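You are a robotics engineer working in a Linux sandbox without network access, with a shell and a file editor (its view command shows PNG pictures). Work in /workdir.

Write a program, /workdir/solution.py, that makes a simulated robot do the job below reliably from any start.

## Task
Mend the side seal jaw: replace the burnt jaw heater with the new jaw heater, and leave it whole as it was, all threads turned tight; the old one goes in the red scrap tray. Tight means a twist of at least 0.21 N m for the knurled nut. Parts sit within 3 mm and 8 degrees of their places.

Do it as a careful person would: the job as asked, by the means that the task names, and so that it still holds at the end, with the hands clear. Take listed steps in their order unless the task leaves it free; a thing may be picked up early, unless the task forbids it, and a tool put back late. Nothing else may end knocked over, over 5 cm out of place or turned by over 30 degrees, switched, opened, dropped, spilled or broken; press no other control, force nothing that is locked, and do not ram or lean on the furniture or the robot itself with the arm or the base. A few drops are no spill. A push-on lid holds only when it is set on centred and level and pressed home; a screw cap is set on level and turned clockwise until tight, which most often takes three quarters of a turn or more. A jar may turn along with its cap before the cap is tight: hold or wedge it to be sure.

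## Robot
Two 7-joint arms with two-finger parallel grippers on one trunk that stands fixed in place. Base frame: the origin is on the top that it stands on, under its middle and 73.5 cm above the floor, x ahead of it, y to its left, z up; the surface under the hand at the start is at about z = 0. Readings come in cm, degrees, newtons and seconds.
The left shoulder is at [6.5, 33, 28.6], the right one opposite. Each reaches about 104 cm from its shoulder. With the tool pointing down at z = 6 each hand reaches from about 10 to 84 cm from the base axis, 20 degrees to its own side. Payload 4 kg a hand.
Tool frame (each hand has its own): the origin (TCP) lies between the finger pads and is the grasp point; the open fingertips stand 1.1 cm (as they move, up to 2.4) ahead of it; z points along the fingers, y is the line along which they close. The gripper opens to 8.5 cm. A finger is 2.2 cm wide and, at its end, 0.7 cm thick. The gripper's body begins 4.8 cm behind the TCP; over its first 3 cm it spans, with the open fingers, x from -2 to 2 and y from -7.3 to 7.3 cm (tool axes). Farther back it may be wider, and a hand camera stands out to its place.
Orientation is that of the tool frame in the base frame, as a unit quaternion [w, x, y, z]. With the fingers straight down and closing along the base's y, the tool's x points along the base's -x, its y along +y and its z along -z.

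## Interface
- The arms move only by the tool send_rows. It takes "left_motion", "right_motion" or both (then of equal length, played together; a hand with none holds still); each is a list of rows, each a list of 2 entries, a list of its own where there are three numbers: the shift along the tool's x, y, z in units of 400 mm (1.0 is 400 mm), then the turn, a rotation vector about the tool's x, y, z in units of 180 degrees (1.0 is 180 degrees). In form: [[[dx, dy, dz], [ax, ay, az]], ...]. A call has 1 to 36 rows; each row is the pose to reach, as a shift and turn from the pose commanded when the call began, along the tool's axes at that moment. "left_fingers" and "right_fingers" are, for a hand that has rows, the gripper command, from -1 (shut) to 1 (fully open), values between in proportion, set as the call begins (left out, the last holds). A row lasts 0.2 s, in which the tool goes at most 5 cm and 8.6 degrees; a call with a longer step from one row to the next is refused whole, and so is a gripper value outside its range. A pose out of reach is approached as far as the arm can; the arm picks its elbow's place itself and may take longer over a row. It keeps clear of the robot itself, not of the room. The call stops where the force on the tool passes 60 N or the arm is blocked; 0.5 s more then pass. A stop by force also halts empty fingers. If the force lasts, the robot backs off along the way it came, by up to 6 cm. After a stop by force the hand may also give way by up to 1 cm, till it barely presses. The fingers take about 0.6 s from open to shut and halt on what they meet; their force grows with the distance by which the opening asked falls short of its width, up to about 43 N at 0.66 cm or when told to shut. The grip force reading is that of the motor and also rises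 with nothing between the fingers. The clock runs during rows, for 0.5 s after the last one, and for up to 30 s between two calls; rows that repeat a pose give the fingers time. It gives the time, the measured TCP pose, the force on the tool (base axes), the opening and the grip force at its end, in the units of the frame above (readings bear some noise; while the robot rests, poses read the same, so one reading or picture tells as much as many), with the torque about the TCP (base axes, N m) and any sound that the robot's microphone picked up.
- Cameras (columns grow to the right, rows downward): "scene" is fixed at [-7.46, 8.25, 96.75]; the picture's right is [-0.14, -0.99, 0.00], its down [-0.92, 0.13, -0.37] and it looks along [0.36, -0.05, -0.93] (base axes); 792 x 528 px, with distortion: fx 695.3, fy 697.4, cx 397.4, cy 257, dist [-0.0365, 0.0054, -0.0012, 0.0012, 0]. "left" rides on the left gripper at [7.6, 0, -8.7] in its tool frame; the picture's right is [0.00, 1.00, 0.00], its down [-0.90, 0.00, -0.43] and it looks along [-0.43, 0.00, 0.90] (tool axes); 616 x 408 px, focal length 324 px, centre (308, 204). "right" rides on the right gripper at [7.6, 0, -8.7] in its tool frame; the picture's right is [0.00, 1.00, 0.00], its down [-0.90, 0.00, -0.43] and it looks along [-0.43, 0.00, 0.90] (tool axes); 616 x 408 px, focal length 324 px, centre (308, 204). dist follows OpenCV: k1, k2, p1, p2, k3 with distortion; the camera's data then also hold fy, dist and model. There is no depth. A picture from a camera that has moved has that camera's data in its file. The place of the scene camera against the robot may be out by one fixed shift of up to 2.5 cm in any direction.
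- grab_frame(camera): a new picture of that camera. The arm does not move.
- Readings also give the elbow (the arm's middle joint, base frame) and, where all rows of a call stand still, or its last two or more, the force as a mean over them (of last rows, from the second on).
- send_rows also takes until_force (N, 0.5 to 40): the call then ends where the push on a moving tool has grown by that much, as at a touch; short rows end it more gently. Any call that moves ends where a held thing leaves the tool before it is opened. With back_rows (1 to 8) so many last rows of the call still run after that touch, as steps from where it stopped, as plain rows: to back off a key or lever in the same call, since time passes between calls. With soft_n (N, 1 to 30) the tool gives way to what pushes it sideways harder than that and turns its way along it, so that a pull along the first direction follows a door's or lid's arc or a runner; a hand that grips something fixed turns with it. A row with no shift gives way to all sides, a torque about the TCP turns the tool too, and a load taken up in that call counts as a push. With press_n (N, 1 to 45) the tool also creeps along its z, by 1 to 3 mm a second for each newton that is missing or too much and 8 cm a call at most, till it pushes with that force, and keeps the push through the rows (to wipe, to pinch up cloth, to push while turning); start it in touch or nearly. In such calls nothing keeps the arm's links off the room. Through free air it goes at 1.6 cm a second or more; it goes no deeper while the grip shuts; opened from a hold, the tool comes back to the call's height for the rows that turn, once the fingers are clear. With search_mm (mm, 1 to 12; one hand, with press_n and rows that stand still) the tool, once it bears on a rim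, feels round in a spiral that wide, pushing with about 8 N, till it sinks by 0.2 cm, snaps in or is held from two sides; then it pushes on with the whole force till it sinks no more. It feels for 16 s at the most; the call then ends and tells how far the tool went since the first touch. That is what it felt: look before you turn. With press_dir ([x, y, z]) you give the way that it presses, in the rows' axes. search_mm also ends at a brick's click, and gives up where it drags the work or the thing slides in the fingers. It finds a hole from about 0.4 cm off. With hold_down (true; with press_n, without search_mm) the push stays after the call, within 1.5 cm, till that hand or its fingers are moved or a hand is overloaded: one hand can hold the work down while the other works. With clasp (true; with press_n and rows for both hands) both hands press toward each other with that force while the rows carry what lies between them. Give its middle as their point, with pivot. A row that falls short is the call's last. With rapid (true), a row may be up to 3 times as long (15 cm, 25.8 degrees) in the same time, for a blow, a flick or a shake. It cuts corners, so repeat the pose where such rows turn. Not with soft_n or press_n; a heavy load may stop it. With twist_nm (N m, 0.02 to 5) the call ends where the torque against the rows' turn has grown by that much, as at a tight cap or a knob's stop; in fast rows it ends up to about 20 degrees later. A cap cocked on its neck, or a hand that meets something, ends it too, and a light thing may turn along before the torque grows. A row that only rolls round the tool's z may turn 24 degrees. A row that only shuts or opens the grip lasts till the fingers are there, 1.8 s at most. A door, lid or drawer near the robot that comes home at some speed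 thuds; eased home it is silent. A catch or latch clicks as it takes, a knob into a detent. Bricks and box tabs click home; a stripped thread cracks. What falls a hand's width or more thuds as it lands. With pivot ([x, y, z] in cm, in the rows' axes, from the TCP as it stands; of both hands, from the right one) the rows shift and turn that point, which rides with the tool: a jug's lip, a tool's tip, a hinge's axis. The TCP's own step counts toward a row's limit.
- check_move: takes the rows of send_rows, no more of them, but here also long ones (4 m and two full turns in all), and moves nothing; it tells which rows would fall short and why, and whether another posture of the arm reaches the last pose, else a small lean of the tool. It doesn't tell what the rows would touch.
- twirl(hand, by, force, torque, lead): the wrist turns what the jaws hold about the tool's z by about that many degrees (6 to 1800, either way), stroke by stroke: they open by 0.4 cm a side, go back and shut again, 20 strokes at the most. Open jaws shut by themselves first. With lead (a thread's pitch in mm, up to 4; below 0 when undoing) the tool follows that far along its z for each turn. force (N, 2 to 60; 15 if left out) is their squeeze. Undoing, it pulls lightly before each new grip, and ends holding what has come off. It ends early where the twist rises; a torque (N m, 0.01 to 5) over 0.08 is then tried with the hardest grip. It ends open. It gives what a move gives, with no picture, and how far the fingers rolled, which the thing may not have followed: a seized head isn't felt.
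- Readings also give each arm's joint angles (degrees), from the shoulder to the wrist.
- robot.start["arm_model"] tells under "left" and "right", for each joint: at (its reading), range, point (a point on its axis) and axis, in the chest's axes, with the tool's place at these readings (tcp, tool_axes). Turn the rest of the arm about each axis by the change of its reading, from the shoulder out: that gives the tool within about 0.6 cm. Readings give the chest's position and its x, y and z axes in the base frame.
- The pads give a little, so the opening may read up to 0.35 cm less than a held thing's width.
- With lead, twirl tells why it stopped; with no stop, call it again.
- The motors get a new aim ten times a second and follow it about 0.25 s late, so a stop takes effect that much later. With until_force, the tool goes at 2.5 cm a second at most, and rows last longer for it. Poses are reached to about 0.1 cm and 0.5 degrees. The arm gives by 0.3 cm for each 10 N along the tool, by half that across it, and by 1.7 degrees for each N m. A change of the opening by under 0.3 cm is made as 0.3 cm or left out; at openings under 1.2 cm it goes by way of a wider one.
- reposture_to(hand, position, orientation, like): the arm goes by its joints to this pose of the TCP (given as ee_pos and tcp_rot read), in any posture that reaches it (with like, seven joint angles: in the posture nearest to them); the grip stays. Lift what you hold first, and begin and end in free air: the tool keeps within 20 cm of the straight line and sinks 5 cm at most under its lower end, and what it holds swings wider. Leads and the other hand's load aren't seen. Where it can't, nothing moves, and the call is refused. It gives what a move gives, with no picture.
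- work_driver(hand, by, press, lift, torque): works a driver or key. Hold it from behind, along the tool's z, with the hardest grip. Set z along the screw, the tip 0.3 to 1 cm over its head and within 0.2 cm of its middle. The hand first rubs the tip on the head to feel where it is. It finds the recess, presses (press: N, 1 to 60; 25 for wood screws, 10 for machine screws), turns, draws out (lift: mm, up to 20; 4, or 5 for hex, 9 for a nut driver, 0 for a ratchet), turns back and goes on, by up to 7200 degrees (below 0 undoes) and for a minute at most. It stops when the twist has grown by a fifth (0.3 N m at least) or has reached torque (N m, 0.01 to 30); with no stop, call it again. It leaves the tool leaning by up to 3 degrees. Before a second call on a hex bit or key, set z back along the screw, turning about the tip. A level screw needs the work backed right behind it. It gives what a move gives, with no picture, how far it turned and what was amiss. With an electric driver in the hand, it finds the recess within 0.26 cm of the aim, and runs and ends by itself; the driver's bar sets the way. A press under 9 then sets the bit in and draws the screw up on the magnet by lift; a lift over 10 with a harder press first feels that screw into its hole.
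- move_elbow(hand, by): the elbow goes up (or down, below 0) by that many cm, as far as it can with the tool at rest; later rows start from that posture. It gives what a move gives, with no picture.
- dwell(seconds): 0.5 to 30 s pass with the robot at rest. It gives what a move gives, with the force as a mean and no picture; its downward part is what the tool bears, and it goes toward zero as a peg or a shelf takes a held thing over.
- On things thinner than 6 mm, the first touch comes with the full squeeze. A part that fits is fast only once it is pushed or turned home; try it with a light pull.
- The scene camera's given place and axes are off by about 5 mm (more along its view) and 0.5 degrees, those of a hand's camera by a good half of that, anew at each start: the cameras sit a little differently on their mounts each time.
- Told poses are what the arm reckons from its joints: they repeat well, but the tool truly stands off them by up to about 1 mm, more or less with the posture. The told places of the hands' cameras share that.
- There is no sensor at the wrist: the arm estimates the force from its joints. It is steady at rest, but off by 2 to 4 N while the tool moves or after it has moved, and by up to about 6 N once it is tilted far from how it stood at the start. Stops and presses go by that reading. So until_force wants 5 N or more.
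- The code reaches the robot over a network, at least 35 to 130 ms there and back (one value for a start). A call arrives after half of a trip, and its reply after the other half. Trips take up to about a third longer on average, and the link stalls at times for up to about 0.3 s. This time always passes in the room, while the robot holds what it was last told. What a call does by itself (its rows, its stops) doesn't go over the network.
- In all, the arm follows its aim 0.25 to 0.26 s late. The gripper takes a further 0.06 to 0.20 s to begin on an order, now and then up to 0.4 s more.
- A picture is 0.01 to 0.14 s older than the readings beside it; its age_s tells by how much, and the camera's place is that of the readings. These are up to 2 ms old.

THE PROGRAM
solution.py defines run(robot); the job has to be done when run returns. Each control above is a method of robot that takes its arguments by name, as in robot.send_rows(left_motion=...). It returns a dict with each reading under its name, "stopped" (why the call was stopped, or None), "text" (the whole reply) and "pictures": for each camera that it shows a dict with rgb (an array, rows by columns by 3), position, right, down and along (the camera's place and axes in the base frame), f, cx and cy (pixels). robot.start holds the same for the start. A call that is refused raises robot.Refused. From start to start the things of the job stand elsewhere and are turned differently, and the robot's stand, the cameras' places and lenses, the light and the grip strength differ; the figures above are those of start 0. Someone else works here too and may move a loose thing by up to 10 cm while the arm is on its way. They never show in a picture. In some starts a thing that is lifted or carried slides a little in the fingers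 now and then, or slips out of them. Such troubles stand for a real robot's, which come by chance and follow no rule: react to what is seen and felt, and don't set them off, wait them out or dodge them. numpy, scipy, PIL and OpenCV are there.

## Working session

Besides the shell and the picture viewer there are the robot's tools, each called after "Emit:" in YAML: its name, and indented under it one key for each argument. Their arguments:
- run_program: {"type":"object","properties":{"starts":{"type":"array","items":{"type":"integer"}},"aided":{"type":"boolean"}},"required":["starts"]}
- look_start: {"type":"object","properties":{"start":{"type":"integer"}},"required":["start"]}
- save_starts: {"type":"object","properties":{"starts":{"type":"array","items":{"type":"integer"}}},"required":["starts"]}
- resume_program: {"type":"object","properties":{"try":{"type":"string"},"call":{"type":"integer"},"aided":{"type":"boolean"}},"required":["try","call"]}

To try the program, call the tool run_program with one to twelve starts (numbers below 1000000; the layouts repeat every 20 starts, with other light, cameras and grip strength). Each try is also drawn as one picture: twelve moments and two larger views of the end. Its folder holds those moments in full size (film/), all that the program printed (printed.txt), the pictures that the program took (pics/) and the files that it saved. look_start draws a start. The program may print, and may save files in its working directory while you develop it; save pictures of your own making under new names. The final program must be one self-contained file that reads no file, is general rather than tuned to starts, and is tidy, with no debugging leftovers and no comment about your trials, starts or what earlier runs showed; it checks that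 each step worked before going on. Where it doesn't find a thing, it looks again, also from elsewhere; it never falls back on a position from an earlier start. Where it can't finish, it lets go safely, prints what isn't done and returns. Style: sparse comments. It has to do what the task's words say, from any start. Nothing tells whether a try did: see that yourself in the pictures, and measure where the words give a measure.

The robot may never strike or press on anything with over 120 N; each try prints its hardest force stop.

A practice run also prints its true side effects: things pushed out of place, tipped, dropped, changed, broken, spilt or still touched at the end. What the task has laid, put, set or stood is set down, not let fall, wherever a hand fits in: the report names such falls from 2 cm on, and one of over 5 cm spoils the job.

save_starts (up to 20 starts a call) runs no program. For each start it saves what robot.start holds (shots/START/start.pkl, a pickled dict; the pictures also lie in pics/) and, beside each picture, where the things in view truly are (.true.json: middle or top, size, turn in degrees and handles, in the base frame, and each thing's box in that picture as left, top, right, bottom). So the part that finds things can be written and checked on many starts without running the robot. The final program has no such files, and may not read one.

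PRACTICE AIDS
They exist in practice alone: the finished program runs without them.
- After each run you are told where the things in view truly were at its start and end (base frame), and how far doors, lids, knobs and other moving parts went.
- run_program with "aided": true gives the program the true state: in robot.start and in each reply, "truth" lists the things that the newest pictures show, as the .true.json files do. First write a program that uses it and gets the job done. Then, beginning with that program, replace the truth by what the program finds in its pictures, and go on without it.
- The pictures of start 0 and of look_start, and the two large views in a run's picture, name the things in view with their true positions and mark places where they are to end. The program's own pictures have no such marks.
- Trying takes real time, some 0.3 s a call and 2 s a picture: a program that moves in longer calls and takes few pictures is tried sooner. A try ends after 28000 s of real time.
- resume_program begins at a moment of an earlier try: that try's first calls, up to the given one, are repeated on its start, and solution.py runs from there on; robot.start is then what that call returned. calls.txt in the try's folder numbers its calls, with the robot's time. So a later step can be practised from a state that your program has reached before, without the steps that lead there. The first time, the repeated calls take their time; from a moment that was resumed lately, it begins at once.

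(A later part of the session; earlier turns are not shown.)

```bash
cd /workdir && cat src/f_job.py
```

```text
# ---------------------------------------------------------------- moving and looking

class Worker:
    """Moves one arm at a time over the bench and keeps track of the things on it. The first arm is the main one."""

    def __init__(self, robot, bases, parts):
        self.link, self.bases, self.bench = Link(robot), bases, Bench(bases + parts)
        self.arms = [Arm(self.link, 'left'), Arm(self.link, 'right')]

    @property
    def held(self):
        return next(iter(self.bench.parts_on(self.arm)), None)

    def lose(self, part):
        part.seat, part.base, part.level, part.lost, part.fell = part.pose, None, False, True, True

    def check(self, stop, expected=False):
        """Raises if what was held has gone, or if the move was stopped when it should not have been."""
        part = self.held
        if part and ('left the tool' in (stop or '') or self.arm.gap < 0.8):
            self.lose(part)
            raise Failed(f'the {part.name} slipped out of the fingers')
        if stop and not expected:
            raise Failed(stop)
        return stop

    def moving_points(self, gap=None):
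        points = hand_points(max(self.arm.gap, gap or 0))
        return np.vstack([points, self.held.seat.apply(self.bench.model(self.held).points[::3])]) if self.held else points

    def travel(self, goal, gap=None):
        """Goes to a pose in free air, no higher than the things on the way require."""
        arm, gap = self.arm, None if self.held else gap
        if apart(goal.p, arm.pose.p) > 0.8 or arm.pose.angle_to(goal) > 5:
            if arm.wound_up:
                self.unwind()
            start, route, points, heights = arm.pose, arm.route(goal), self.moving_points(gap), np.maximum(self.bench.heights(2.5), 1.5)
            z = maximum_filter1d([self.bench.lowest(heights, points, pose) + 2 for pose in route], 3)
            z = np.maximum(z, min(start.p[2], goal.p[2]) if self.held else [pose.p[2] for pose in route])
            z = np.minimum(np.maximum.accumulate(z), np.maximum.accumulate(z[::-1])[::-1])
            route = [Pose(at_height(pose.p, height), pose.R) for pose, height in zip(route, z)]
            if z[0] > start.p[2] + 0.3:
                self.check(arm.follow([start.raised(z[0] - start.p[2])], 1.2 if self.held else 2.5))
            self.pass_through(route[1:] + [goal] * bool(z[-1] <= goal.p[2]), gap)
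        for tolerance in (0.12, 0.2, 0.4):
            opened = gap is None or abs(arm.gap - gap) < 0.35
            if np.linalg.norm(arm.pose.p - goal.p) < tolerance and arm.pose.angle_to(goal) < 5 * tolerance and opened:
                break
            self.check(arm.follow([arm.pose] * (not opened) + [goal], 2, gap))
        if np.linalg.norm(arm.pose.p - goal.p) > 0.6 or arm.pose.angle_to(goal) > 3:
            arm.missed.append(goal)
            self.unwind()
            raise Failed('the arm fell short')

    def pass_through(self, poses, gap):
        """The elbow sags while the tool leans, so then it is lifted every few steps."""
        if all(pose.R[2, 2] < -0.95 for pose in poses):
            return self.check(self.arm.follow(poses, gap=gap))
        for k in range(0, len(poses), 5):
            self.check(self.arm.follow(poses[k:k + 5], gap=gap))
            self.arm.lift_elbow()

    def unwind(self):
        """Brings the arm back to its plain posture, high over the bench."""
        arm = self.arm
        self.check(arm.follow([arm.pose.raised(max(0, 38 - arm.pose.p[2]))], 1.5))
        for p in [arm.pose.p] + arm.stations():
            with contextlib.suppress(Failed):
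                arm.repose(self.viewpoint(at_height(p, 40), [arm.easy_yaw(p)]))
                break
        self.check(None)

    def touch(self, goal, step=0.2, force=6):
        """Goes on slowly; tells whether something was met on the way."""
        return bool(self.check(self.arm.follow([goal], step, until_force=force), expected=True))

    def lower_onto(self, tool):
        """Lowers the held part till it bears, as it should at this pose. The force reading drifts, so an early stop has to come twice."""
        for _ in range(3):
            before, met = self.arm.pose.p[2], self.touch(tool.raised(-0.9))
            if not met or not tool.p[2] + 0.5 < self.arm.pose.p[2] < before - 0.3:
                break
        return met and self.arm.pose.p[2] < tool.p[2] + 1.2

    def stand_by(self):
        p = at_height(self.arm.shoulder + 34 * heading(self.arm.sign * 40), 36)
        self.travel(down(p, self.arm.easy_yaw(p)))

    def use(self, arm):
        if arm is not self.arm and not self.held:
            self.stand_by()
            self.arm = arm
            if not arm.used:
                arm.used = True
                self.calibrate()

    def look(self, pressing=False):
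        """Takes a picture, and notes where a held part now sits in the fingers."""
        view, part = self.arm.view(), self.held
        if part:
            self.measure_hold(part, view.despite(self.bench.known(), part), pressing)
            view.hide(part.shape, part.pose)
        self.bench.absorb(view)
        return view

    def width(self, part, grip):
        """How wide the part is between the pads."""
        q = grip.apply(self.bench.model(part).points)
        q = q[(np.abs(q[:, 0]) < 1.1) & (np.abs(q[:, 2] - 0.5) < 1.85)]
        return float(np.ptp(q[:, 1])) if len(q) else 0.

    def held_fit(self, part, grips, view, freedom):
        """The best of the fits that leave the part between the pads, much where they took it."""
        tool, model, best = self.arm.pose, self.bench.model(part), (part.pose, 0.)
        for guess in grips:
            pose, score = best_fit(model, [tool * guess], [view], freedom, axes=tool.R)
            grip = tool.inverse() * pose
            x, _, z = (grip * part.grip.inverse()).apply(PINCH * UP)
            if score > best[1] and abs(x) < 0.5 and z > PINCH - 0.8 and self.width(part, grip) > self.width(part, part.grip) - 0.12:
                best = pose, score
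        return best

    def measure_hold(self, part, view, pressing):
        tool, model = self.arm.pose, self.bench.model(part)
        slid = [part.seat.raised(z) for z in (0, -0.4, 0.4)]
        if not pressing:
            slid += [part.seat.raised(0.8)] + [part.grip.raised(z) for z in (0, 0.4, 0.8, 1.2)]
        pose, score = self.held_fit(part, slid, view, SLIDING)
        if not pressing and view.support(model, pose) < (0.3 if part.steady else 0.7):
            swung = [Pose((PINCH + z) * UP, turn('y', a)) * part.grip.raised(-PINCH) for a in range(-21, 22, 7) for z in (0, 0.4, 1)]
            other, better = self.held_fit(part, swung, view, SWINGING)
            if better > max(score + 0.08, 0.4):
                pose, score = other, better
        flipped = False
        if isinstance(part, Nut) and not pressing:
            # the hub's rim is faint, so the pose that has it on top gets a head start
            other, better = best_fit(model, [tool * grip * Pose(R=turn('x', 180)) for grip in slid], [view], SLIDING, axes=tool.R)
            flipped = better > max(score + 0.03 - 0.07 * pose.R[2, 2], 0.45)
            note(f'flip {flipped} {better - score:.2f}', part, other, better)  #dbg
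            pose = other if flipped else pose
        note('hold', part, pose, score, view, model)  #dbg
        if view.support(model, pose) > 0.3:
            grip = tool.inverse() * pose
            part.seat = Pose(grip.p * [1, 0, 1], grip.R)
        if flipped:
            part.grip = part.seat
            raise Failed(f'the {part.name} is the other way up')

    def viewpoint(self, p, yaws):
        """A pose within reach at or near p, clear of everything below."""
        heights, points, p, options = self.bench.heights(1.5), self.moving_points(8.5), kept_off(p, 0, 13), []
        inward = heading(bearing(self.arm.shoulder - p)) * np.sign(apart(p, self.arm.shoulder) - 42)
        for back, (rank, yaw) in itertools.product((0, 3, 6, 10, 15, 22, 30, 40), enumerate(yaws)):
            tool = down(kept_off(p + back * inward, 0, 13), yaw)
            rise = max(0, self.bench.lowest(heights, points, tool) + 1.5 - p[2])
            tool = tool.raised(rise)
            options.append((back + rise + 2 * rank + 20 * max(0, 1.5 - self.arm.margin(tool)), tool))
        return min(options, key=lambda option: option[0])[1]

    def look_at(self, thing):
        pose, easy = thing.pose, self.arm.easy_yaw(thing.pose.p)
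        axis = pose.R[:, 2 if thing.round else 0]
        if abs(axis[2]) > 0.7:
            yaws = easy + np.array([0, 45, -45, 90, -90, 135, -135])
        else:
            yaws = easy + wrap(bearing(axis) - easy, 180) + np.array([0, 0, 180])
        p = at_height(pose.p, 2 * pose.p[2] + 8 if isinstance(thing, Part) else 20)
        if self.held:
            p += 5 * heading(yaws[0] + 90) + 3 * UP
        self.travel(self.viewpoint(p, yaws), 5.5)
        return self.look()

    def look_round(self, p, swings=(-100, 0, 100)):
        """Pictures of what lies under p from several sides."""
        views, easy = [], self.arm.easy_yaw(p)
        for swing in swings[::1 if wrap(yaw_pitch(self.arm.pose)[0] - self.arm.easy_yaw(self.arm.pose.p)) < 0 else -1]:
            self.travel(self.viewpoint(p, [easy + swing]), 8.5)
            views.append(self.look())
        return views

    def calibrate(self):
        """Finds how the camera sits on the hand from pictures of a known thing."""
        arm = self.arm
        thing = max(self.bases, key=lambda base: min(arm.ease(at_height(base.pose.p, 21)), 2))
        model, views = self.bench.model(thing), self.look_round(at_height(thing.pose.p, 29), [0])
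        if not self.sight(thing, views[0]):
            self.locate(thing)
        views += self.look_round(at_height(thing.pose.p, 21), (-70, 0, 70))
        for x, y in itertools.product((0, 0.5, -0.5), repeat=2):
            for view in views:
                view.camera = view.told
            pose = fit(model, thing.seat.nudged([x, y, 0, 0, 0, 0]), views, ON_TABLE, (10, 8, 6, 4, 3, 2, 2), mount_freedom=(0.4,) * 3 + (0.5,) * 3)
            note('calibrate', thing, pose, min(rating(model, pose, [view]) for view in views), views[-1], model)  #dbg
            if min(rating(model, pose, [view]) for view in views) > 0.55:
                thing.seat, arm.mount = pose, views[0].told.inverse() * views[0].camera
                return
        raise Failed(f'the pictures of the {thing.name} do not agree')

    def guesses(self, thing, views, centre, radius, step, any_side=False):
        """Rough poses for a thing around a centre, turned by up to a quarter turn from how it last lay."""
        places, found = self.bench.places(thing, centre, radius, step), []
        for R in [turn('z', bearing(thing.seat.R[:, 0])) @ rest for rest in thing.rests] if any_side else [thing.seat.R]:
            yaws = np.zeros(1) if thing.round and abs(R[2, 2]) > 0.9 else np.arange(-90, 90, 7.5)
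            found += sweep(self.bench.model(thing), thing.resting(R), views, places, yaws, step)
        seats = [base.pose * seat for base, seat in thing.seats()] if any_side else []
        return found + [pose for pose in seats if apart(pose.p, centre) < radius]

    def sight(self, thing, view):
        """Finds a thing that lies level near where it was; tells whether it did."""
        model, views = self.bench.model(thing), [view.despite(self.bench.known(thing))]
        pose, score = best_fit(model, [thing.seat * flat([0, 0, 0], yaw) for yaw in thing.turns], views, ON_TABLE)
        if score < 0.68 or apart(pose.p, thing.seat.p) > 0.6:
            pose, score = best_fit(model, [pose] + self.guesses(thing, views, thing.seat.p, 13, 0.5), views, ON_TABLE, 1.2)
        note('sight', thing, pose, score, views[0], model)  #dbg
        if score > 0.48:
            thing.seat = pose
        return score > 0.48

    def examine(self, part):
        """Finds from three sides how a part lies after a fall; tells whether it did."""
        model, known = self.bench.model(part), self.bench.known(part)
        views = [view.despite(known) for view in self.look_round(part.seat.p + 12 * UP)]
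        pose, score = best_fit(model, [part.seat] + self.guesses(part, views, part.seat.p, 4, 0.3, True), views, ON_TABLE, 0.6)
        note('examine', part, pose, score, views[-1], model)  #dbg
        for base, seat in part.seats():
            if score > 0.4 and np.linalg.norm((base.pose * seat).p - pose.p) < 0.4 and pose.R[2, 2] > 0.9:
                part.base, part.seat, part.level, part.lost = base, seat, True, False
                return True
        leaning, better = leaning_fit(model, pose, views)
        note('leaning', part, leaning, better, views[-1], model)  #dbg
        level = better < score + 0.1 and not part.leans(pose)
        if not level:
            pose, score = leaning, better
        seen = sorted(view.evidence(model, pose)[0] for view in views)[-2]
        note(f'seen {seen:.0f} {self.bench.fits_in(part, pose)}', part, pose, score)  #dbg
        likely = level and self.bench.at(self.bench.heights(2, part), pose.p) < Bench.TALL
        if score * ramp(seen, 0, 18) < (0.42 if likely else 0.55) or not self.bench.fits_in(part, pose):
            return False
        part.seat, part.level, part.lost = pose, level, False
        return True

    def shows(self, part, view):
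        """Whether a picture from close by shows the part where it should be; corrects the place a little."""
        whole = part.base or part
        model, view = self.bench.model(whole), view.despite(self.bench.known(whole))
        pose, score = best_fit(model, [whole.seat], [view], (0.3, 0.3, 0.001, 0.01, 0.01, 1.5), 0.5 * (whole is part))
        support = view.support(model, pose, self.bench.prisms_of(part))
        note(f'shows {part.name} {support:.2f}', whole, pose, score, view, model)  #dbg
        if support < 0.35 or apart(pose.p, whole.seat.p) > 0.9:
            return False
        whole.seat = pose
        return True

    def locate(self, base):
        """Looks at the jaw, the holder or the tray till it stands where it was expected; returns the last picture."""
        for _ in range(4):
            before, view = base.seat, self.look_at(base)
            if not self.sight(base, view):
                self.search(base)
            elif apart(base.seat.p, before.p) < 1.5 and base.seat.angle_to(before) < 15:
                return view
        raise Failed(f'the {base.name} does not stay put')

    def find(self, part):
        """Makes sure where a part is."""
        if part.base is None and not part.lost:
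            before = part.seat
            unmoved = part.level and self.sight(part, self.look_at(part)) and apart(part.seat.p, before.p) < 1
            if not unmoved and not self.examine(part):
                part.seat, part.lost = before, True
        if part.lost:
            self.search(part)
        if part.base is not None:
            self.locate(part.base)

    def use_for(self, p):
        self.use(max(self.arms, key=lambda arm: min(arm.ease(p), 1 + (arm is self.arms[0]))))

    def search(self, thing):
        """Looks for a thing around its last place, then all over the bench."""
        last, model, tried = thing.seat, self.bench.model(thing), []
        spots = [at_height(base.pose.p, 26) for base in self.bases] + [p for arm in self.arms for p in arm.stations()]
        spots = [at_height(last.p, 24)] + sorted((p for p in spots if apart(p, last.p) > 8), key=lambda p: apart(p, last.p))
        for index, p in enumerate(spots):
            with contextlib.suppress(Failed):
                self.use_for(p)
                thing.seat = last
                views = [view.despite(self.bench.known(thing)) for view in self.look_round(p)]
                found = [best_fit(model, [guess], views, ON_TABLE) for guess in self.guesses(thing, views, p, 35, 0.5, True)]
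                looks = 0
                for pose, score in sorted(found, key=lambda entry: -entry[1]):
                    worth = score > (0.22 if apart(pose.p, last.p) < 12 else 0.4 if index < 4 else 0.3)
                    if not worth or looks == 2 or any(apart(pose.p, other) < 2.5 for other in tried):
                        continue
                    note('candidate', thing, pose, score, views[-1], model)  #dbg
                    tried.append(pose.p)
                    self.use_for(pose.p + 8 * UP)
                    thing.seat, looks = pose, looks + 1
                    if self.examine(thing) if isinstance(thing, Part) else self.sight(thing, self.look_at(thing)):
                        return
        thing.seat = last
        raise Failed(f'the {thing.name} is nowhere to be seen')


# ---------------------------------------------------------------- handling

class Handler(Worker):
    """Takes parts, turns them over and puts them down. A move is a tool pose, an opening and the pitch to let go with."""

    def bottom(self, part, pose):
        return float(pose.apply(self.bench.model(part).points)[:, 2].min())

    def grasps(self, arm, part, pose, pitch, holds, offsets):
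        """Tool poses that close across the part's axis, the easiest first."""
        axis, easy = pose.R[:, part.axis], arm.easy_yaw(pose.p)
        if part.round and abs(axis[2]) > 0.97:
            yaws = easy + np.array(sorted(range(-150, 151, 15), key=abs))
        else:
            along = axis if part.round or abs(axis[2]) < 0.7 else pose.R[:, 2]
            yaws = easy + wrap(bearing(along) - easy, 180) + np.array([0, 180])
        floor, tips = self.bottom(part, pose) + 0.2, hand_points(2)
        for hold, offset, yaw in itertools.product(holds, offsets, yaws):
            tool = down(pose.p + hold * axis, yaw, pitch).nudged([offset, 0, 0.5 * abs(np.sin(np.radians(pitch))) - PINCH, 0, 0, 0])
            yield tool.raised(max(0, floor - tool.apply(tips)[:, 2].min()))

    def workable(self, arm, tool, gap, heights, margin):
        return (min(arm.margin(tool), arm.margin(tool.raised(8)) + 0.5) > margin
                and self.bench.lowest(heights, np.vstack([hand_points(gap), arm.forearm(tool)]), tool) < tool.p[2] + 0.02)

    def moves(self, arm, part, pose, heights, pitches, holds, margin=0.7, cramped=True):
        """Workable moves, if need be off centre or shallow; a change of pitch has to help the part upright."""
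        for lift, (pitch, release) in itertools.product((0, 0.5, 1) if cramped else [0], pitches):
            for tool in self.grasps(arm, part, pose, pitch, holds, (0, 0.4, -0.4, 0.7, -0.7) if cramped else [0]):
                after = down(tool.p, yaw_pitch(tool)[0], release) * tool.inverse() * pose
                if pitch != release and (part.turns_needed(after) >= part.turns_needed(pose) or after.p[2] > tool.p[2]):
                    continue
                width, tool = self.width(part, tool.inverse() * pose), tool.raised(lift)
                if width < 1 or lift and self.width(part, tool.raised(0.7).inverse() * pose) < width - 0.1:
                    continue
                for gap in (width + 2.2, width + 1.2):
                    if gap < 8.5 and self.workable(arm, tool, gap, heights, margin):
                        yield tool, gap, release
                        break

    def onward_moves(self, arm, part, pose, heights, **limits):
        """The moves that come next: the usual ones for an upright part, else those that turn it over."""
        if part.turns_needed(pose) == 0:
            return self.moves(arm, part, pose, heights, [(0, 0)], part.holds[:1], **limits)
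        holds = part.holds[:1] if part.round else part.holds[1:]
        return self.moves(arm, part, pose, heights, [(-55, 35), (35, -55), (-62, 28), (28, -62)], holds, **limits)

    def plain_moves(self, arm, part, pose, heights, **limits):
        return self.moves(arm, part, pose, heights, [(pitch, pitch) for pitch in (0, -30, 25, -55)], part.holds, **limits)

    def choose(self, part, moves):
        """The first move, or a later one if the part has been missed before."""
        moves = list(itertools.islice(moves, part.tries // 2 + 1))
        return moves[-1] if moves else None

    def approach(self, part, tool, gap):
        """Brings the open fingers round a part and makes sure that it is there; on every other try the grip alone tells."""
        part.tries += 1
        self.travel(tool.raised(3.5), gap)
        if self.touch(tool, 0.5, 10):
            part.level = part.base is not None
            raise Failed(f'the fingers met something above the {part.name}')
        before = part.pose.p
        if not self.shows(part, self.look()) and part.tries % 2:
            raise Failed(f'the {part.name} is not between the fingers')
        tool = Pose(tool.p + part.pose.p - before, tool.R)
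        if np.linalg.norm(tool.p - self.arm.pose.p) > 0.15:
            self.check(self.arm.follow([tool]))

    def close_on(self, part):
        """Grips a part. The fingers turn it square to themselves, though one that leans may stay as it is."""
        opening, grips = self.arm.gap, []
        self.arm.fingers(0)
        loose = self.arm.pose.inverse() * part.pose
        for across in sorted((loose.R[:, k] for k in range(3) if k != part.axis), key=lambda v: -abs(v[1])):
            square = Rot.align_vectors([[0, np.sign(across[1]) or 1, 0]], [across])[0].as_matrix()
            grips += [Pose(loose.p * [1, 0, 1], square @ loose.R)] * bool(abs(across[1]) > 0.35 or not grips)
        for grip in grips + [Pose(loose.p * [1, 0, 1], loose.R)] * (not part.level):
            if abs(self.arm.gap - self.width(part, grip) + 0.05) < 0.45 < self.arm.gap:
                part.base, part.seat, part.grip, part.steady, part.tries = self.arm, grip, grip, part.level, 0
                return
        self.arm.fingers(max(opening, self.arm.gap + 1))
        self.check(self.arm.follow([self.arm.pose.raised(4)], 1.2))
        self.lose(part)
        raise Failed(f'the fingers did not close on the {part.name}')

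    def let_go(self, part, base=None, seat=None):
        self.arm.fingers(self.arm.gap + (1.1 if base and part.round else 1.8))
        part.base, part.seat, part.fell = base, seat or part.pose, False

    def free_spot(self, part, pitch):
        """A tool pose nearby that sets the held part on bare table, where the main arm can go on with it."""
        arm, main, start, room = self.arm, self.arms[0], self.arm.pose, self.bench.room()
        points, yaw = self.bench.model(part).points[::4], yaw_pitch(start)[0]
        bottom = self.bottom(part, down([0, 0, 0], 0, pitch) * part.seat)
        spots = disc(start.p, 70, 1.5)
        spots = spots[(self.bench.at(room, spots) > 3) & np.all([np.abs(apart(spots, a.shoulder) - 45) < 20 for a in (arm, main)], 0)]
        spots = spots[np.argsort(apart(spots, start.p))][:700]
        for clear, margin in ((3, 2.5), (1.5, 1)):
            heights = self.bench.heights(margin)
            for spot, swing in itertools.product(spots, (0, 30, -30, 60, -60, 90, -90, 120, -120, 150, -150, 180)):
                tool = down(at_height(spot, -bottom), yaw + swing, pitch)
                tool.p[:2] -= (tool.R @ part.seat.p)[:2]
                pose = tool * part.seat
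                if (self.bench.at(room, pose.apply(points)).min() > clear and self.workable(arm, tool.raised(1), arm.gap + 2, heights, margin)
                        and next(self.onward_moves(main, part, pose, heights, margin=margin, cramped=False), None)):
                    return tool
        raise Failed(f'there is no room for the {part.name}')

    def put_down(self, part, pitch=None):
        """Sets the held part on the table, with the pitch nearest to the given one that has its axis level or upright."""
        def squared(pitch):
            return pitch + wrap(bearing(part.seat.R[::-2, part.axis]) - pitch, 90)
        pitch = squared(yaw_pitch(self.arm.pose)[1] if pitch is None else pitch)
        tool = self.free_spot(part, pitch)
        self.travel(tool.raised(3))
        self.look()
        tool = down(tool.p, yaw_pitch(tool)[0], squared(pitch))
        tool = tool.raised(-self.bottom(part, tool * part.seat))
        if tool.angle_to(self.arm.pose) > 2:
            self.check(self.arm.follow([tool.raised(2.5)]))
        if not self.lower_onto(tool):
            self.bench.bare[apart(self.bench.cells, part.pose.p) < 4] = 0
            raise Failed(f'the {part.name} did not meet the table')
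        self.let_go(part)
        part.level = abs(pitch) < 20 and part.seat.R[2, 2] > 0.99
        if part.level:
            part.seat = flat(at_height(part.seat.p, part.resting(np.eye(3)).p[2]), bearing(part.seat.R[:, 0]))

    def improve(self, part, turn_over=True):
        """One move toward upright, in the open and within the main arm's reach for a part that lies awkwardly."""
        for slack, arm in itertools.product((0.5, 0), self.arms):
            heights = self.bench.heights(slack, part)
            moves = self.plain_moves(arm, part, part.pose, heights)
            if turn_over and part.level and part.turns_needed(part.pose):
                moves = itertools.chain(self.onward_moves(arm, part, part.pose, heights), moves)
            move = self.choose(part, moves)
            if move:
                self.use(arm)
                self.approach(part, *move[:2])
                self.close_on(part)
                return self.put_down(part, move[2])
        part.level = False
        self.drag(part)

    def drags(self, part):
        """Arms, tool poses and shifts that draw a part over free ground to where it can be gripped."""
        pose, points = part.pose, part.pose.apply(self.bench.model(part).points)
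        ground, near, roomy = (self.bench.heights(slack, part) for slack in (0, 0.5, 1))
        for cramped, length, angle in itertools.product((False, True), (3, 4, 6, 9, 12), range(0, 360, 15)):
            path = [d * heading(bearing(part.jaw.pose.R[:, 0]) + angle) for d in np.arange(length + 1)]
            if max(self.bench.at(ground, points + shift).max() for shift in path[2:]) > points[:, 2].min() + 0.4:
                continue
            end = Pose(pose.p + path[-1], pose.R)
            if not any(next(self.plain_moves(arm, part, end, near if cramped else roomy, cramped=cramped), None) for arm in self.arms):
                continue
            for arm, pitch, swing in itertools.product(self.arms, (0, -20, 20), sorted(range(-150, 151, 15), key=abs)):
                tool = down(pose.p, arm.easy_yaw(pose.p) + swing, pitch).nudged([0, 0, -finger_reach(0), 0, 0, 0]).raised(0.6)
                if all(self.workable(arm, Pose(tool.p + shift, tool.R), 0, near, 0.7) for shift in path):
                    yield arm, tool, path[-1]
                    break

    def drag(self, part):
        """Draws a part that the fingers cannot get round into the open, with the fingertips on its top."""
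        move = self.choose(part, self.drags(part))
        part.tries += 1
        if not move:
            raise Failed(f'the fingers cannot get at the {part.name}')
        arm, tool, shift = move
        self.use(arm)
        self.travel(tool.raised(6), 0)
        self.touch(tool.raised(-1.8), 0.3)
        self.check(arm.follow([Pose(arm.pose.p + shift, tool.R)], 0.4, press_n=7, press_dir=(-arm.pose.R[2]).tolist()), expected=True)
        self.check(arm.follow([arm.pose.raised(4)], 1))
        part.seat = Pose(part.seat.p + shift * 0.8, part.seat.R)

    def seating_pose(self, part, yaw):
        """The tool pose that has the held part in its berth on the jaw; for a round part the yaw is free."""
        pose, grip = part.jaw.pose * part.berth, part.seat.inverse()
        return pose * flat([0, 0, 0], (yaw - yaw_pitch(pose * grip)[0]) * part.round) * grip

    def hover(self, base, where):
        """Takes the held part to a pose that depends on where a thing stands, and makes sure that it still stands there."""
        for _ in range(3):
            self.travel(where())
            before = base.seat
            if not self.sight(base, self.look()):
                self.locate(base)
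            elif apart(base.seat.p, before.p) < 0.6:
                return
        raise Failed(f'the {base.name} does not stay put')

    def insert(self, part, yaw):
        """Lowers the held part into its berth, feeling for the way in; failing that, puts it down for a fresh grip."""
        def above():
            return part.pose.p[2] - part.berth.p[2]
        for _ in range(3):
            self.hover(part.jaw, lambda: self.seating_pose(part, yaw).raised(part.entry + 2))
            self.travel(self.seating_pose(part, yaw).raised(part.entry + 1))
            for feel in (False, True):
                if feel and above() > 0:
                    self.check(self.arm.send([STILL] * 5, press_n=8, search_mm=5, press_dir=(-self.arm.pose.R[2]).tolist()), expected=True)
                met = self.touch(self.arm.pose.raised(-max(above(), 0) - 0.7))
                self.look(pressing=True)
                note(f'insert {feel} {met} {above():.2f}', part, part.pose)  #dbg
                if met and abs(above()) < 0.35 and apart(part.pose.p, (part.jaw.pose * part.berth).p) < 0.8:
                    return self.let_go(part, part.jaw, part.berth)
            self.check(self.arm.follow([self.arm.pose.raised(max(0, part.entry + 2 - above()))], 1))
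            part.steady = False
        self.put_down(part)
        raise Failed(f'the {part.name} does not go in')
```

```bash
cd /workdir && cat src/g_mend.py src/e_world.py
```

```text
# ---------------------------------------------------------------- the job

class Mender(Handler):
    def __init__(self, robot):
        upright, over, sides = np.eye(3), turn('x', 180), (turn('x', 90), turn('x', -90))
        lying = (upright, turn('y', 90), turn('y', -90))
        self.jaw, self.holder, self.tray = Thing('jaw', JAW, JAW_SOLID), Thing('heater holder', HOLDER), Thing('scrap tray', TRAY, TRAY_WALLS)
        self.nuts = [Nut(f'{which} nut', NUT, 2, (0,), (upright, over, *sides), self.jaw, Pose([x, 0, 13.7]), 0.9)
                     for which, x in (('first', STUD), ('second', -STUD))]
        self.guard = Part('heat guard', GUARD, 0, (0, 3.5, -3.5), (upright, over, *sides), self.jaw, Pose([0, 0, 11.5]), 1.8)
        self.bar = Part('terminal bar', BAR, 0, (0, 3.5, -3.5), (upright, *sides), self.jaw, Pose([0, 0, 11.8]), 3.4)
        self.burnt, self.sound, self.new = (Part(name, heater_shape('steel', 'white'), 2, (2.65, 0, -2.5), lying, self.jaw, Pose([x, 0, 7.2]), 6.1)
                                            for name, x in (('burnt heater', BORE), ('sound heater', -BORE), ('new heater', 0)))
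        self.new.base, self.new.seat = self.holder, Pose([SOCKETS[0], 0, 5])
        self.new.other_seats, self.holder.turns = [(self.holder, Pose([x, 0, 5])) for x in SOCKETS], (0, 180)
        super().__init__(robot, [self.jaw, self.holder, self.tray], [*self.nuts, self.guard, self.bar, self.burnt, self.sound, self.new])

    def overview(self):
        """Pictures of the bench from high up, by both hands."""
        waiting = [(self.arms[1], (45, -18, 38)), (self.arms[0], (42, 20, 38))] * 2
        while waiting:
            arm, p = waiting.pop(0)
            try:
                arm.follow([arm.pose.raised(max(0, 37 - arm.pose.p[2]))], gap=8.5)
                arm.repose(down(p, 180))
            except Failed:
                continue
            waiting = [entry for entry in waiting if entry[0] is not arm]
            yield arm.view()
        for arm in self.arms:
            for p, swing in itertools.product(arm.stations(), (0, 110, -110)):
                arm.follow(arm.route(down(p, arm.easy_yaw(p) + swing))[1:])
                yield arm.view()

    def survey(self):
        views, scores = [], dict.fromkeys(self.bases, 0.)
        for view in self.overview():
            views.append(view)
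            for thing in scores:
                model = self.bench.model(thing)
                guesses = sweep(model, Pose(), [view], disc([40, 0], 55, 0.8), np.arange(0, 360 if thing is self.holder else 180, 10.), 0.8)
                pose, score = best_fit(model, guesses, [view], ON_TABLE, 1.2)
                note('survey', thing, pose, score, view, model)  #dbg
                if score > scores[thing]:
                    thing.seat, scores[thing] = pose, score
            if len(views) > 1 and min(scores.values()) > (0.66 if len(views) < 8 else 0.55):
                break
        if min(scores.values()) < 0.5:
            raise GiveUp(f'the {min(scores, key=scores.get).name} is nowhere to be seen')
        for view in views:
            self.bench.absorb(view)
        spots = [self.jaw.pose.apply(np.array([s * x, 0, z])) for s in (1, -1) for x, z in ((STUD, 15), (STUD, 22), (BORE, 11.6))]
        self.arms.sort(key=lambda arm: -min(3, *map(arm.ease, spots)))
        self.arm = self.arms[1]
        self.stand_by()
        self.arm.used = True

    def best_yaw(self, part, yaws, rolls=(0,)):
        """The easiest of the yaws at which the hand has room over the part's home."""
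        def worth(yaw):
            return min(2, *(self.arm.margin(down(p, yaw + roll)) for roll in rolls)) - abs(wrap(yaw - self.arm.easy_yaw(p))) / 200
        p = (self.jaw.pose * part.home).p + (part.holds[0] + PINCH) * UP
        return max(yaws, key=worth)

    def along_jaw(self, part):
        return self.best_yaw(part, bearing(self.jaw.pose.R[:, 0]) + np.array([0, 180]))

    def wound_back(self, nut, deg):
        """The yaw from which the wrist can roll a stroke."""
        return self.best_yaw(nut, range(0, 360, 10), range(-75, 76, 15)) + deg / 2

    def final_moves(self, part):
        """The moves by which the main arm takes a part off the jaw, or from elsewhere to where it belongs."""
        main, heights = self.arms[0], self.bench.heights(0.5, part)
        if part.base is self.jaw:
            nut = part in self.nuts
            tool = down(part.pose.p + (part.holds[0] + PINCH) * UP, self.wound_back(part, -150) if nut else self.along_jaw(part))
            return [(tool, self.width(part, tool.inverse() * part.pose) + (1.1 if nut else 2))]
        if part is self.burnt:
            return self.plain_moves(main, part, part.pose, heights)
        if part.turns_needed(part.pose) or not part.level:
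            return []
        moves = self.onward_moves(main, part, part.pose, heights * (part.base is None))
        carry = self.jaw.pose * part.home * part.pose.inverse()
        return moves if part.round else sorted(moves, key=lambda move: -min(main.margin(carry * move[0]), 2))

    def take(self, part):
        """Gets a part into the main hand, after putting it right if it lies awkwardly."""
        if self.held is part and self.arm is self.arms[0] and (part is self.burnt or part.seat.R[2, 2] < -0.95):
            return
        if self.held:
            self.put_down(self.held)
        for _ in range(6):
            self.find(part)
            if part.base is self.jaw:
                self.use(self.arms[0])
            move = self.choose(part, self.final_moves(part))
            if move:
                self.use(self.arms[0])
                self.approach(part, *move[:2])
                return self.unscrew(part) if part in self.nuts and part.base is self.jaw else self.close_on(part)
            self.improve(part, part is not self.burnt)
        raise Failed(f'the {part.name} stays awkward')

    def stroke(self, nut, deg, grip):
        way = int(np.sign(deg))
        self.check(self.arm.roll(deg, way * nut.THREAD / nut.STROKES, grip))
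        nut.engaged += way
        nut.seat = nut.berth
        self.check(self.arm.roll(-deg, gap=3.8))

    def unscrew(self, nut):
        for _ in range(5):
            while nut.engaged > 0:
                self.stroke(nut, -150, 2.1)
            self.check(self.arm.roll(-75, gap=2.1))
            self.close_on(nut)
            gripping = self.arm.pose
            if not self.touch(gripping.raised(1), 0.25, 8):
                return
            self.arm.follow([gripping])
            self.let_go(nut, self.jaw, nut.berth)
            self.check(self.arm.roll(75))
            nut.engaged = 2
        raise Failed(f'the {nut.name} does not come off')

    def take_off(self, part):
        for _ in range(4):
            if part.base is not None:
                self.take(part)
                self.put_down(part)
            self.find(part)
            if part.base is None and part.pose.p[2] < 6:
                return self.use(self.arms[0])
            if part.base is None:
                self.improve(part)
        raise Failed(f'the {part.name} is not out of the way')

    def tell_heaters_apart(self):
        view = self.locate(self.jaw)
        ring = corners(rod(1.1, 3.64, 3.64)[0])
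        light = [np.median(sample(view.light, view.pixels(part.pose.apply(ring))[None])) for part in (self.burnt, self.sound)]
        note(f'heads {light}', self.jaw, self.jaw.pose)  #dbg
        if min(light) > 0.75 * max(light):
            raise Failed('the heaters look alike')
        if light[0] > light[1]:
            self.burnt.home, self.sound.home = self.sound.home, self.burnt.home
        self.burnt.seat, self.sound.seat, self.new.home = self.burnt.home, self.sound.home, self.burnt.home
        self.burnt.shape = heater_shape('dark', 'dark')
        self.bench.models.clear()

    def in_tray(self, part):
        return part.base is None and (np.abs(self.tray.pose.inverse().apply(part.pose.p)) < [7.5, 5, 3.5]).all()

    def tray_pose(self, part):
        """The tool pose that brings the held heater lowest into the tray, with its tip toward one end."""
        options, heights, points = [], self.bench.heights(0.5), self.moving_points(3.4)
        for yaw, pitch in itertools.product(bearing(self.tray.pose.R[:, 0]) + np.array([0, 180]), (0, -30, 30, -45)):
            tool = down([0, 0, 0], yaw, pitch)
            tip, axis = (tool * part.seat).apply(-4.3 * UP), (tool * part.seat).R[:, 2]
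            tool.p = self.tray.pose.p - tip - 3.8 * heading(bearing(axis))
            tool.p[2] = self.bench.lowest(heights, points, tool)
            if axis[2] < 0.9:
                options.append(((tool * part.seat).p[2] + 10 * max(0, 1.5 - self.arm.margin(tool)), tool))
        return min(options, key=lambda option: option[0])[1]

    def scrap(self, part):
        for _ in range(4):
            if part.base is None:
                self.find(part)
            again = part.fell and part.tries < 3 and any(self.plain_moves(self.arms[0], part, part.pose, self.bench.heights(0, part)))
            if self.in_tray(part) and not again:
                return self.use(self.arms[0])
            self.take(part)
            self.hover(self.tray, lambda: self.viewpoint(self.tray.pose.p + 18 * UP, [yaw_pitch(self.tray_pose(part))[0]]))
            tool = self.tray_pose(part)
            self.travel(tool.raised(2))
            self.lower_onto(tool)
            self.let_go(part)
            rest = part.resting(turn('z', bearing(part.seat.R[:, 2])) @ turn('y', 90))
            part.seat, part.level = Pose(at_height(self.tray.pose.p, 0.4) + rest.p, rest.R), False
            self.check(self.arm.follow([self.arm.pose.raised(7)], 1.5))
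        raise Failed(f'the {part.name} is not in the tray')

    def install(self, part):
        if part.lost:
            self.find(part)
        if part.base is not self.jaw or part.jammed:
            self.take(part)
            part.jammed = False
            self.insert(part, self.wound_back(part, 142) if part in self.nuts else self.along_jaw(part))
        self.use(self.arms[0])
        if part in self.nuts:
            self.tighten(part)
        excess = self.excess_height(part)
        if abs(excess) > 0.35:
            part.seat, part.jammed = part.home.raised(excess), True
            raise Failed(f'the {part.name} is not down in its place')

    def excess_height(self, part):
        """How far a part sits above its seat on the jaw, seen from more sides if it seems amiss; takes it for lost if it is not there."""
        def measured(z):
            pose = fit(model, part.pose.raised(z), views, (0.03, 0.03, 0.5, 0.01, 0.01, 0.5), (5, 3, 2))
            return pose.p[2] - part.pose.p[2], np.mean([view.support(model, pose) for view in views])
        model = self.bench.model(part)
        for again in (False, True):
            views = self.look_round(at_height(part.pose.p, 21)) if again else [self.locate(self.jaw)]
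            excess, support = max(map(measured, (0, 0.6, 1.2)), key=lambda found: found[1] - 0.15 * abs(found[0]))
            note(f'heights {part.name} {again} {excess:.2f} {np.round(list(map(measured, (0, 0.6, 1.2))), 2).tolist()}', self.jaw, self.jaw.pose)  #dbg
            if globals().get('AGAIN') and not again: continue  #dbg
            if support > 0.3 and (again or support > 0.45 and abs(excess) < 0.35):
                return excess
        self.lose(part)
        raise Failed(f'the {part.name} is not on the jaw')

    def tighten(self, nut):
        for _ in range(3):
            self.excess_height(nut)
            self.approach(nut, down(nut.pose.p + PINCH * UP, self.wound_back(nut, 142)), 3.8)
            while nut.engaged < nut.STROKES:
                self.stroke(nut, 142, 2.5)
            stop = self.link.call('twirl', hand=self.arm.side, by=720, force=25, torque=0.4, lead=1)['stopped'] or ''
            if self.arm.gap < 2.3:
                self.lose(nut)
                raise Failed(f'the {nut.name} is not on its stud')
            if 'rose' in stop or 'too hard' in stop:
                return
        nut.jammed = True
        raise Failed(f'the {nut.name} does not get tight')

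    def withdraw(self):
        """Puts down what is held and lifts the hand clear."""
        self.link.max_clock, self.link.max_calls = self.link.state['clock'] + 300, self.link.calls + 100
            if self.held:
                self.put_down(self.held)
            if self.held:
                self.touch(Pose(at_height(self.arm.pose.p, 2), self.arm.pose.R), 0.5)
                self.let_go(self.held)
            self.arm.follow([self.arm.pose.raised(max(0, 33 - self.arm.pose.p[2]))], 2)

    def steps(self):
        steps = [('find the jaw, the heater holder and the tray', self.survey), ('measure the jaw', self.calibrate)]
        steps += [(f'take off the {part.name}', functools.partial(self.take_off, part)) for part in (*self.nuts, self.guard, self.bar)]
        steps += [('pick out the burnt heater', self.tell_heaters_apart), ('scrap the burnt heater', functools.partial(self.scrap, self.burnt))]
        return steps + [(f'fit the {part.name}', functools.partial(self.install, part)) for part in (self.new, self.bar, self.guard, *self.nuts)]

    def persist(self, step):
        for _ in range(8):
            try:
                return step()
            except Failed as why:
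                print(f'{why}; trying again')
                oops(self, why)  #dbg
        raise GiveUp('it fails again and again')


def run(robot):
    mender = Mender(robot)
    todo = mender.steps()
    todo = begin(mender, todo)  #dbg
    try:
        while todo:
            mark(mender, todo)  #dbg
            mender.persist(todo[0][1])
            todo.pop(0)
        print('The heater is replaced and both nuts are tight.')
    except Exception as why:
        print(f'Stopped: {why}. Not done: ' + '; '.join(name for name, _ in todo) + '.')
        oops(mender, why)  #dbg
    mender.withdraw()


# ---------------------------------------------------------------- what is known about the bench

class Thing:
    """Its seat is its pose on its base, which is another thing or an arm; with no base, in the robot's frame."""
    round, rests, turns = False, (np.eye(3),), (0,)

    def __init__(self, name, shape, solid=None):
        self.name, self.shape, self.solid = name, shape, Model(solid or shape)
        self.base, self.seat, self.level, self.lost = None, None, True, False

    @property
    def pose(self):
        return self.seat if self.base is None else self.base.pose * self.seat

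    def seats(self):
        return []

    def resting(self, R):
        """The pose in which it lies on the table at the origin, turned by R."""
        return Pose(-min((corners(prism) @ R[2]).min() for prism in self.shape) * UP, R)


class Part(Thing):
    """A thing to handle. Its axis is the long one, or the one it is round about; holds are places along that.

    Home is its pose on the jaw; on the way there it first meets the jaw entry cm higher up.
    Grip is its seat in the fingers as they closed. While it is steady, it may slide there but is unlikely to swing.
    """

    def __init__(self, name, shape, axis, holds, rests, jaw, home, entry):
        super().__init__(name, shape)
        self.axis, self.round, self.holds, self.rests = axis, axis == 2, holds, rests
        self.base, self.seat, self.jaw, self.home, self.entry = jaw, home, jaw, home, entry
        self.other_seats, self.jammed, self.fell, self.tries = [], False, False, 0
        self.grip, self.steady = None, False

    @property
    def berth(self):
        return self.home

    def seats(self):
        return [(self.jaw, self.berth)] + self.other_seats

    def leans(self, pose):
        x, y, z = np.abs(pose.R[2])
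        return max(z, np.hypot(x, y) if self.round else max(x, y)) < 0.985

    def turns_needed(self, pose):
        """Quarter turns from this pose to upright."""
        if pose.R[2, 2] > 0.7:
            return 0
        return 1 if (abs(pose.R[2, self.axis]) < 0.7) == self.round else 2


class Nut(Part):
    """It takes so many strokes of the wrist over the length of the thread; engaged counts those that it is on by."""
    STROKES, THREAD = 15, 0.6
    engaged = STROKES

    @property
    def berth(self):
        return self.home.raised(self.THREAD * (1 - self.engaged / self.STROKES))


class Bench:
    """A plan of the bench: where bare table has been seen, where something unknown stands, and how high the known things are."""
    CELL, CORNER, SIZE, TALL = 0.5, np.array([-30., -85.]), (280, 360), 27.

    def __init__(self, things):
        self.things, self.models = things, {}
        self.cells = np.concatenate([np.moveaxis(np.indices(self.SIZE), 0, -1) * self.CELL + self.CORNER, np.zeros(self.SIZE + (1,))], -1)
        self.bare, self.covered = np.zeros(self.SIZE, np.uint8), np.zeros(self.SIZE, np.uint8)
        self.robot = (apart(self.cells, 0) < 9) | (apart(np.abs(self.cells), np.array([6, 33, 0])) < 7.5)

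    def parts_on(self, base):
        return [thing for thing in self.things if thing.base is base]

    def model(self, thing):
        """The model of a thing with all that sits on it."""
        parts = self.parts_on(thing)
        key = (thing.name, *[(part.name, *np.round(part.seat.p, 2)) for part in parts])
        if key not in self.models:
            self.models[key] = Model(sum((moved(part.shape, *part.seat.p[::2]) for part in parts), thing.shape))
        return self.models[key]

    def prisms_of(self, part):
        """Which prisms are the part's in the model of its base."""
        if part.base is None:
            return None
        before = itertools.takewhile(lambda other: other is not part, self.parts_on(part.base))
        return len(part.base.shape) + sum(len(other.shape) for other in before) + np.arange(len(part.shape))

    def standing(self, but=None):
        return [thing for thing in self.things if but not in (thing, thing.base or thing) and not thing.lost and not isinstance(thing.base, Arm)]

    def known(self, but=None):
        return [(self.model(thing) if thing.base is None else thing.solid, thing.solid, thing.pose) for thing in self.standing(but)]

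    def absorb(self, view):
        known = np.zeros_like(view.clear)
        for thing in self.standing():
            known |= view.outline(thing.shape, thing.pose)
        uv, usable = view.pixels(self.cells), 1 - grown(known | 1 - view.clear, 8)
        self.bare |= sample(view.clear * (1 - view.thing), uv) > 0.8
        self.covered |= sample(usable * view.thing * (view.tints['green'] < 0.7), uv) > 0.8

    def at(self, plan, points):
        index = np.clip(np.round((points[..., :2] - self.CORNER) / self.CELL).astype(int), 0, np.array(self.SIZE) - 1)
        return plan[index[..., 0], index[..., 1]]

    def heights(self, slack=0., but=None):
        unknown = cv2.morphologyEx(self.covered & 1 - self.bare, cv2.MORPH_CLOSE, np.ones((5, 5), np.uint8))
        plan = np.maximum(cv2.morphologyEx(unknown, cv2.MORPH_OPEN, np.ones((9, 9), np.uint8)), self.robot).astype(np.float32) * self.TALL
        for thing in self.standing(but):
            for prism in thing.solid.shape:
                points, mask = thing.pose.apply(corners(prism)), np.zeros(self.SIZE, np.uint8)
                hull = cv2.convexHull(np.round((points[:, 1::-1] - self.CORNER[::-1]) / self.CELL * 16).astype(np.int32))
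                plan = np.maximum(plan, cv2.fillConvexPoly(mask, hull, 1, shift=4) * np.float32(points[:, 2].max()))
        return grown(plan, int(round(slack / self.CELL)))

    def lowest(self, heights, points, tool):
        """The least height of the TCP at which these points of the tool frame clear the heights."""
        points = tool.apply(points)
        return float((self.at(heights, points) - points[:, 2]).max() + tool.p[2])

    def room(self):
        """How far each cell is from anything but bare table."""
        bare = cv2.morphologyEx(self.bare, cv2.MORPH_CLOSE, np.ones((7, 7), np.uint8)) & (self.heights() == 0) & (self.cells[..., 0] > 6)
        return cv2.distanceTransform(bare, cv2.DIST_L2, 5) * self.CELL

    def places(self, thing, centre, radius, step):
        """Points on which a thing could lie."""
        points = disc(centre, radius, step)
        if isinstance(thing, Part):
            table = cv2.erode(cv2.morphologyEx(self.bare, cv2.MORPH_CLOSE, np.ones((51, 51), np.uint8)), np.ones((7, 7), np.uint8))
            points = points[self.at(table, points) > 0]
            points[:, 2] = self.at(self.heights(but=thing), points)
        return points[points[:, 2] < 14]

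    def fits_in(self, part, pose):
        """Whether a part could be there without sinking into the table or into another thing."""
        points = pose.raised(0.3).apply(self.model(part).points)
        sunk = [points[:, 2] < -0.1] + [thing.solid.contains(thing.pose.inverse().apply(points)) for thing in self.standing(part)]
        return np.any(sunk, 0).mean() < 0.15
```

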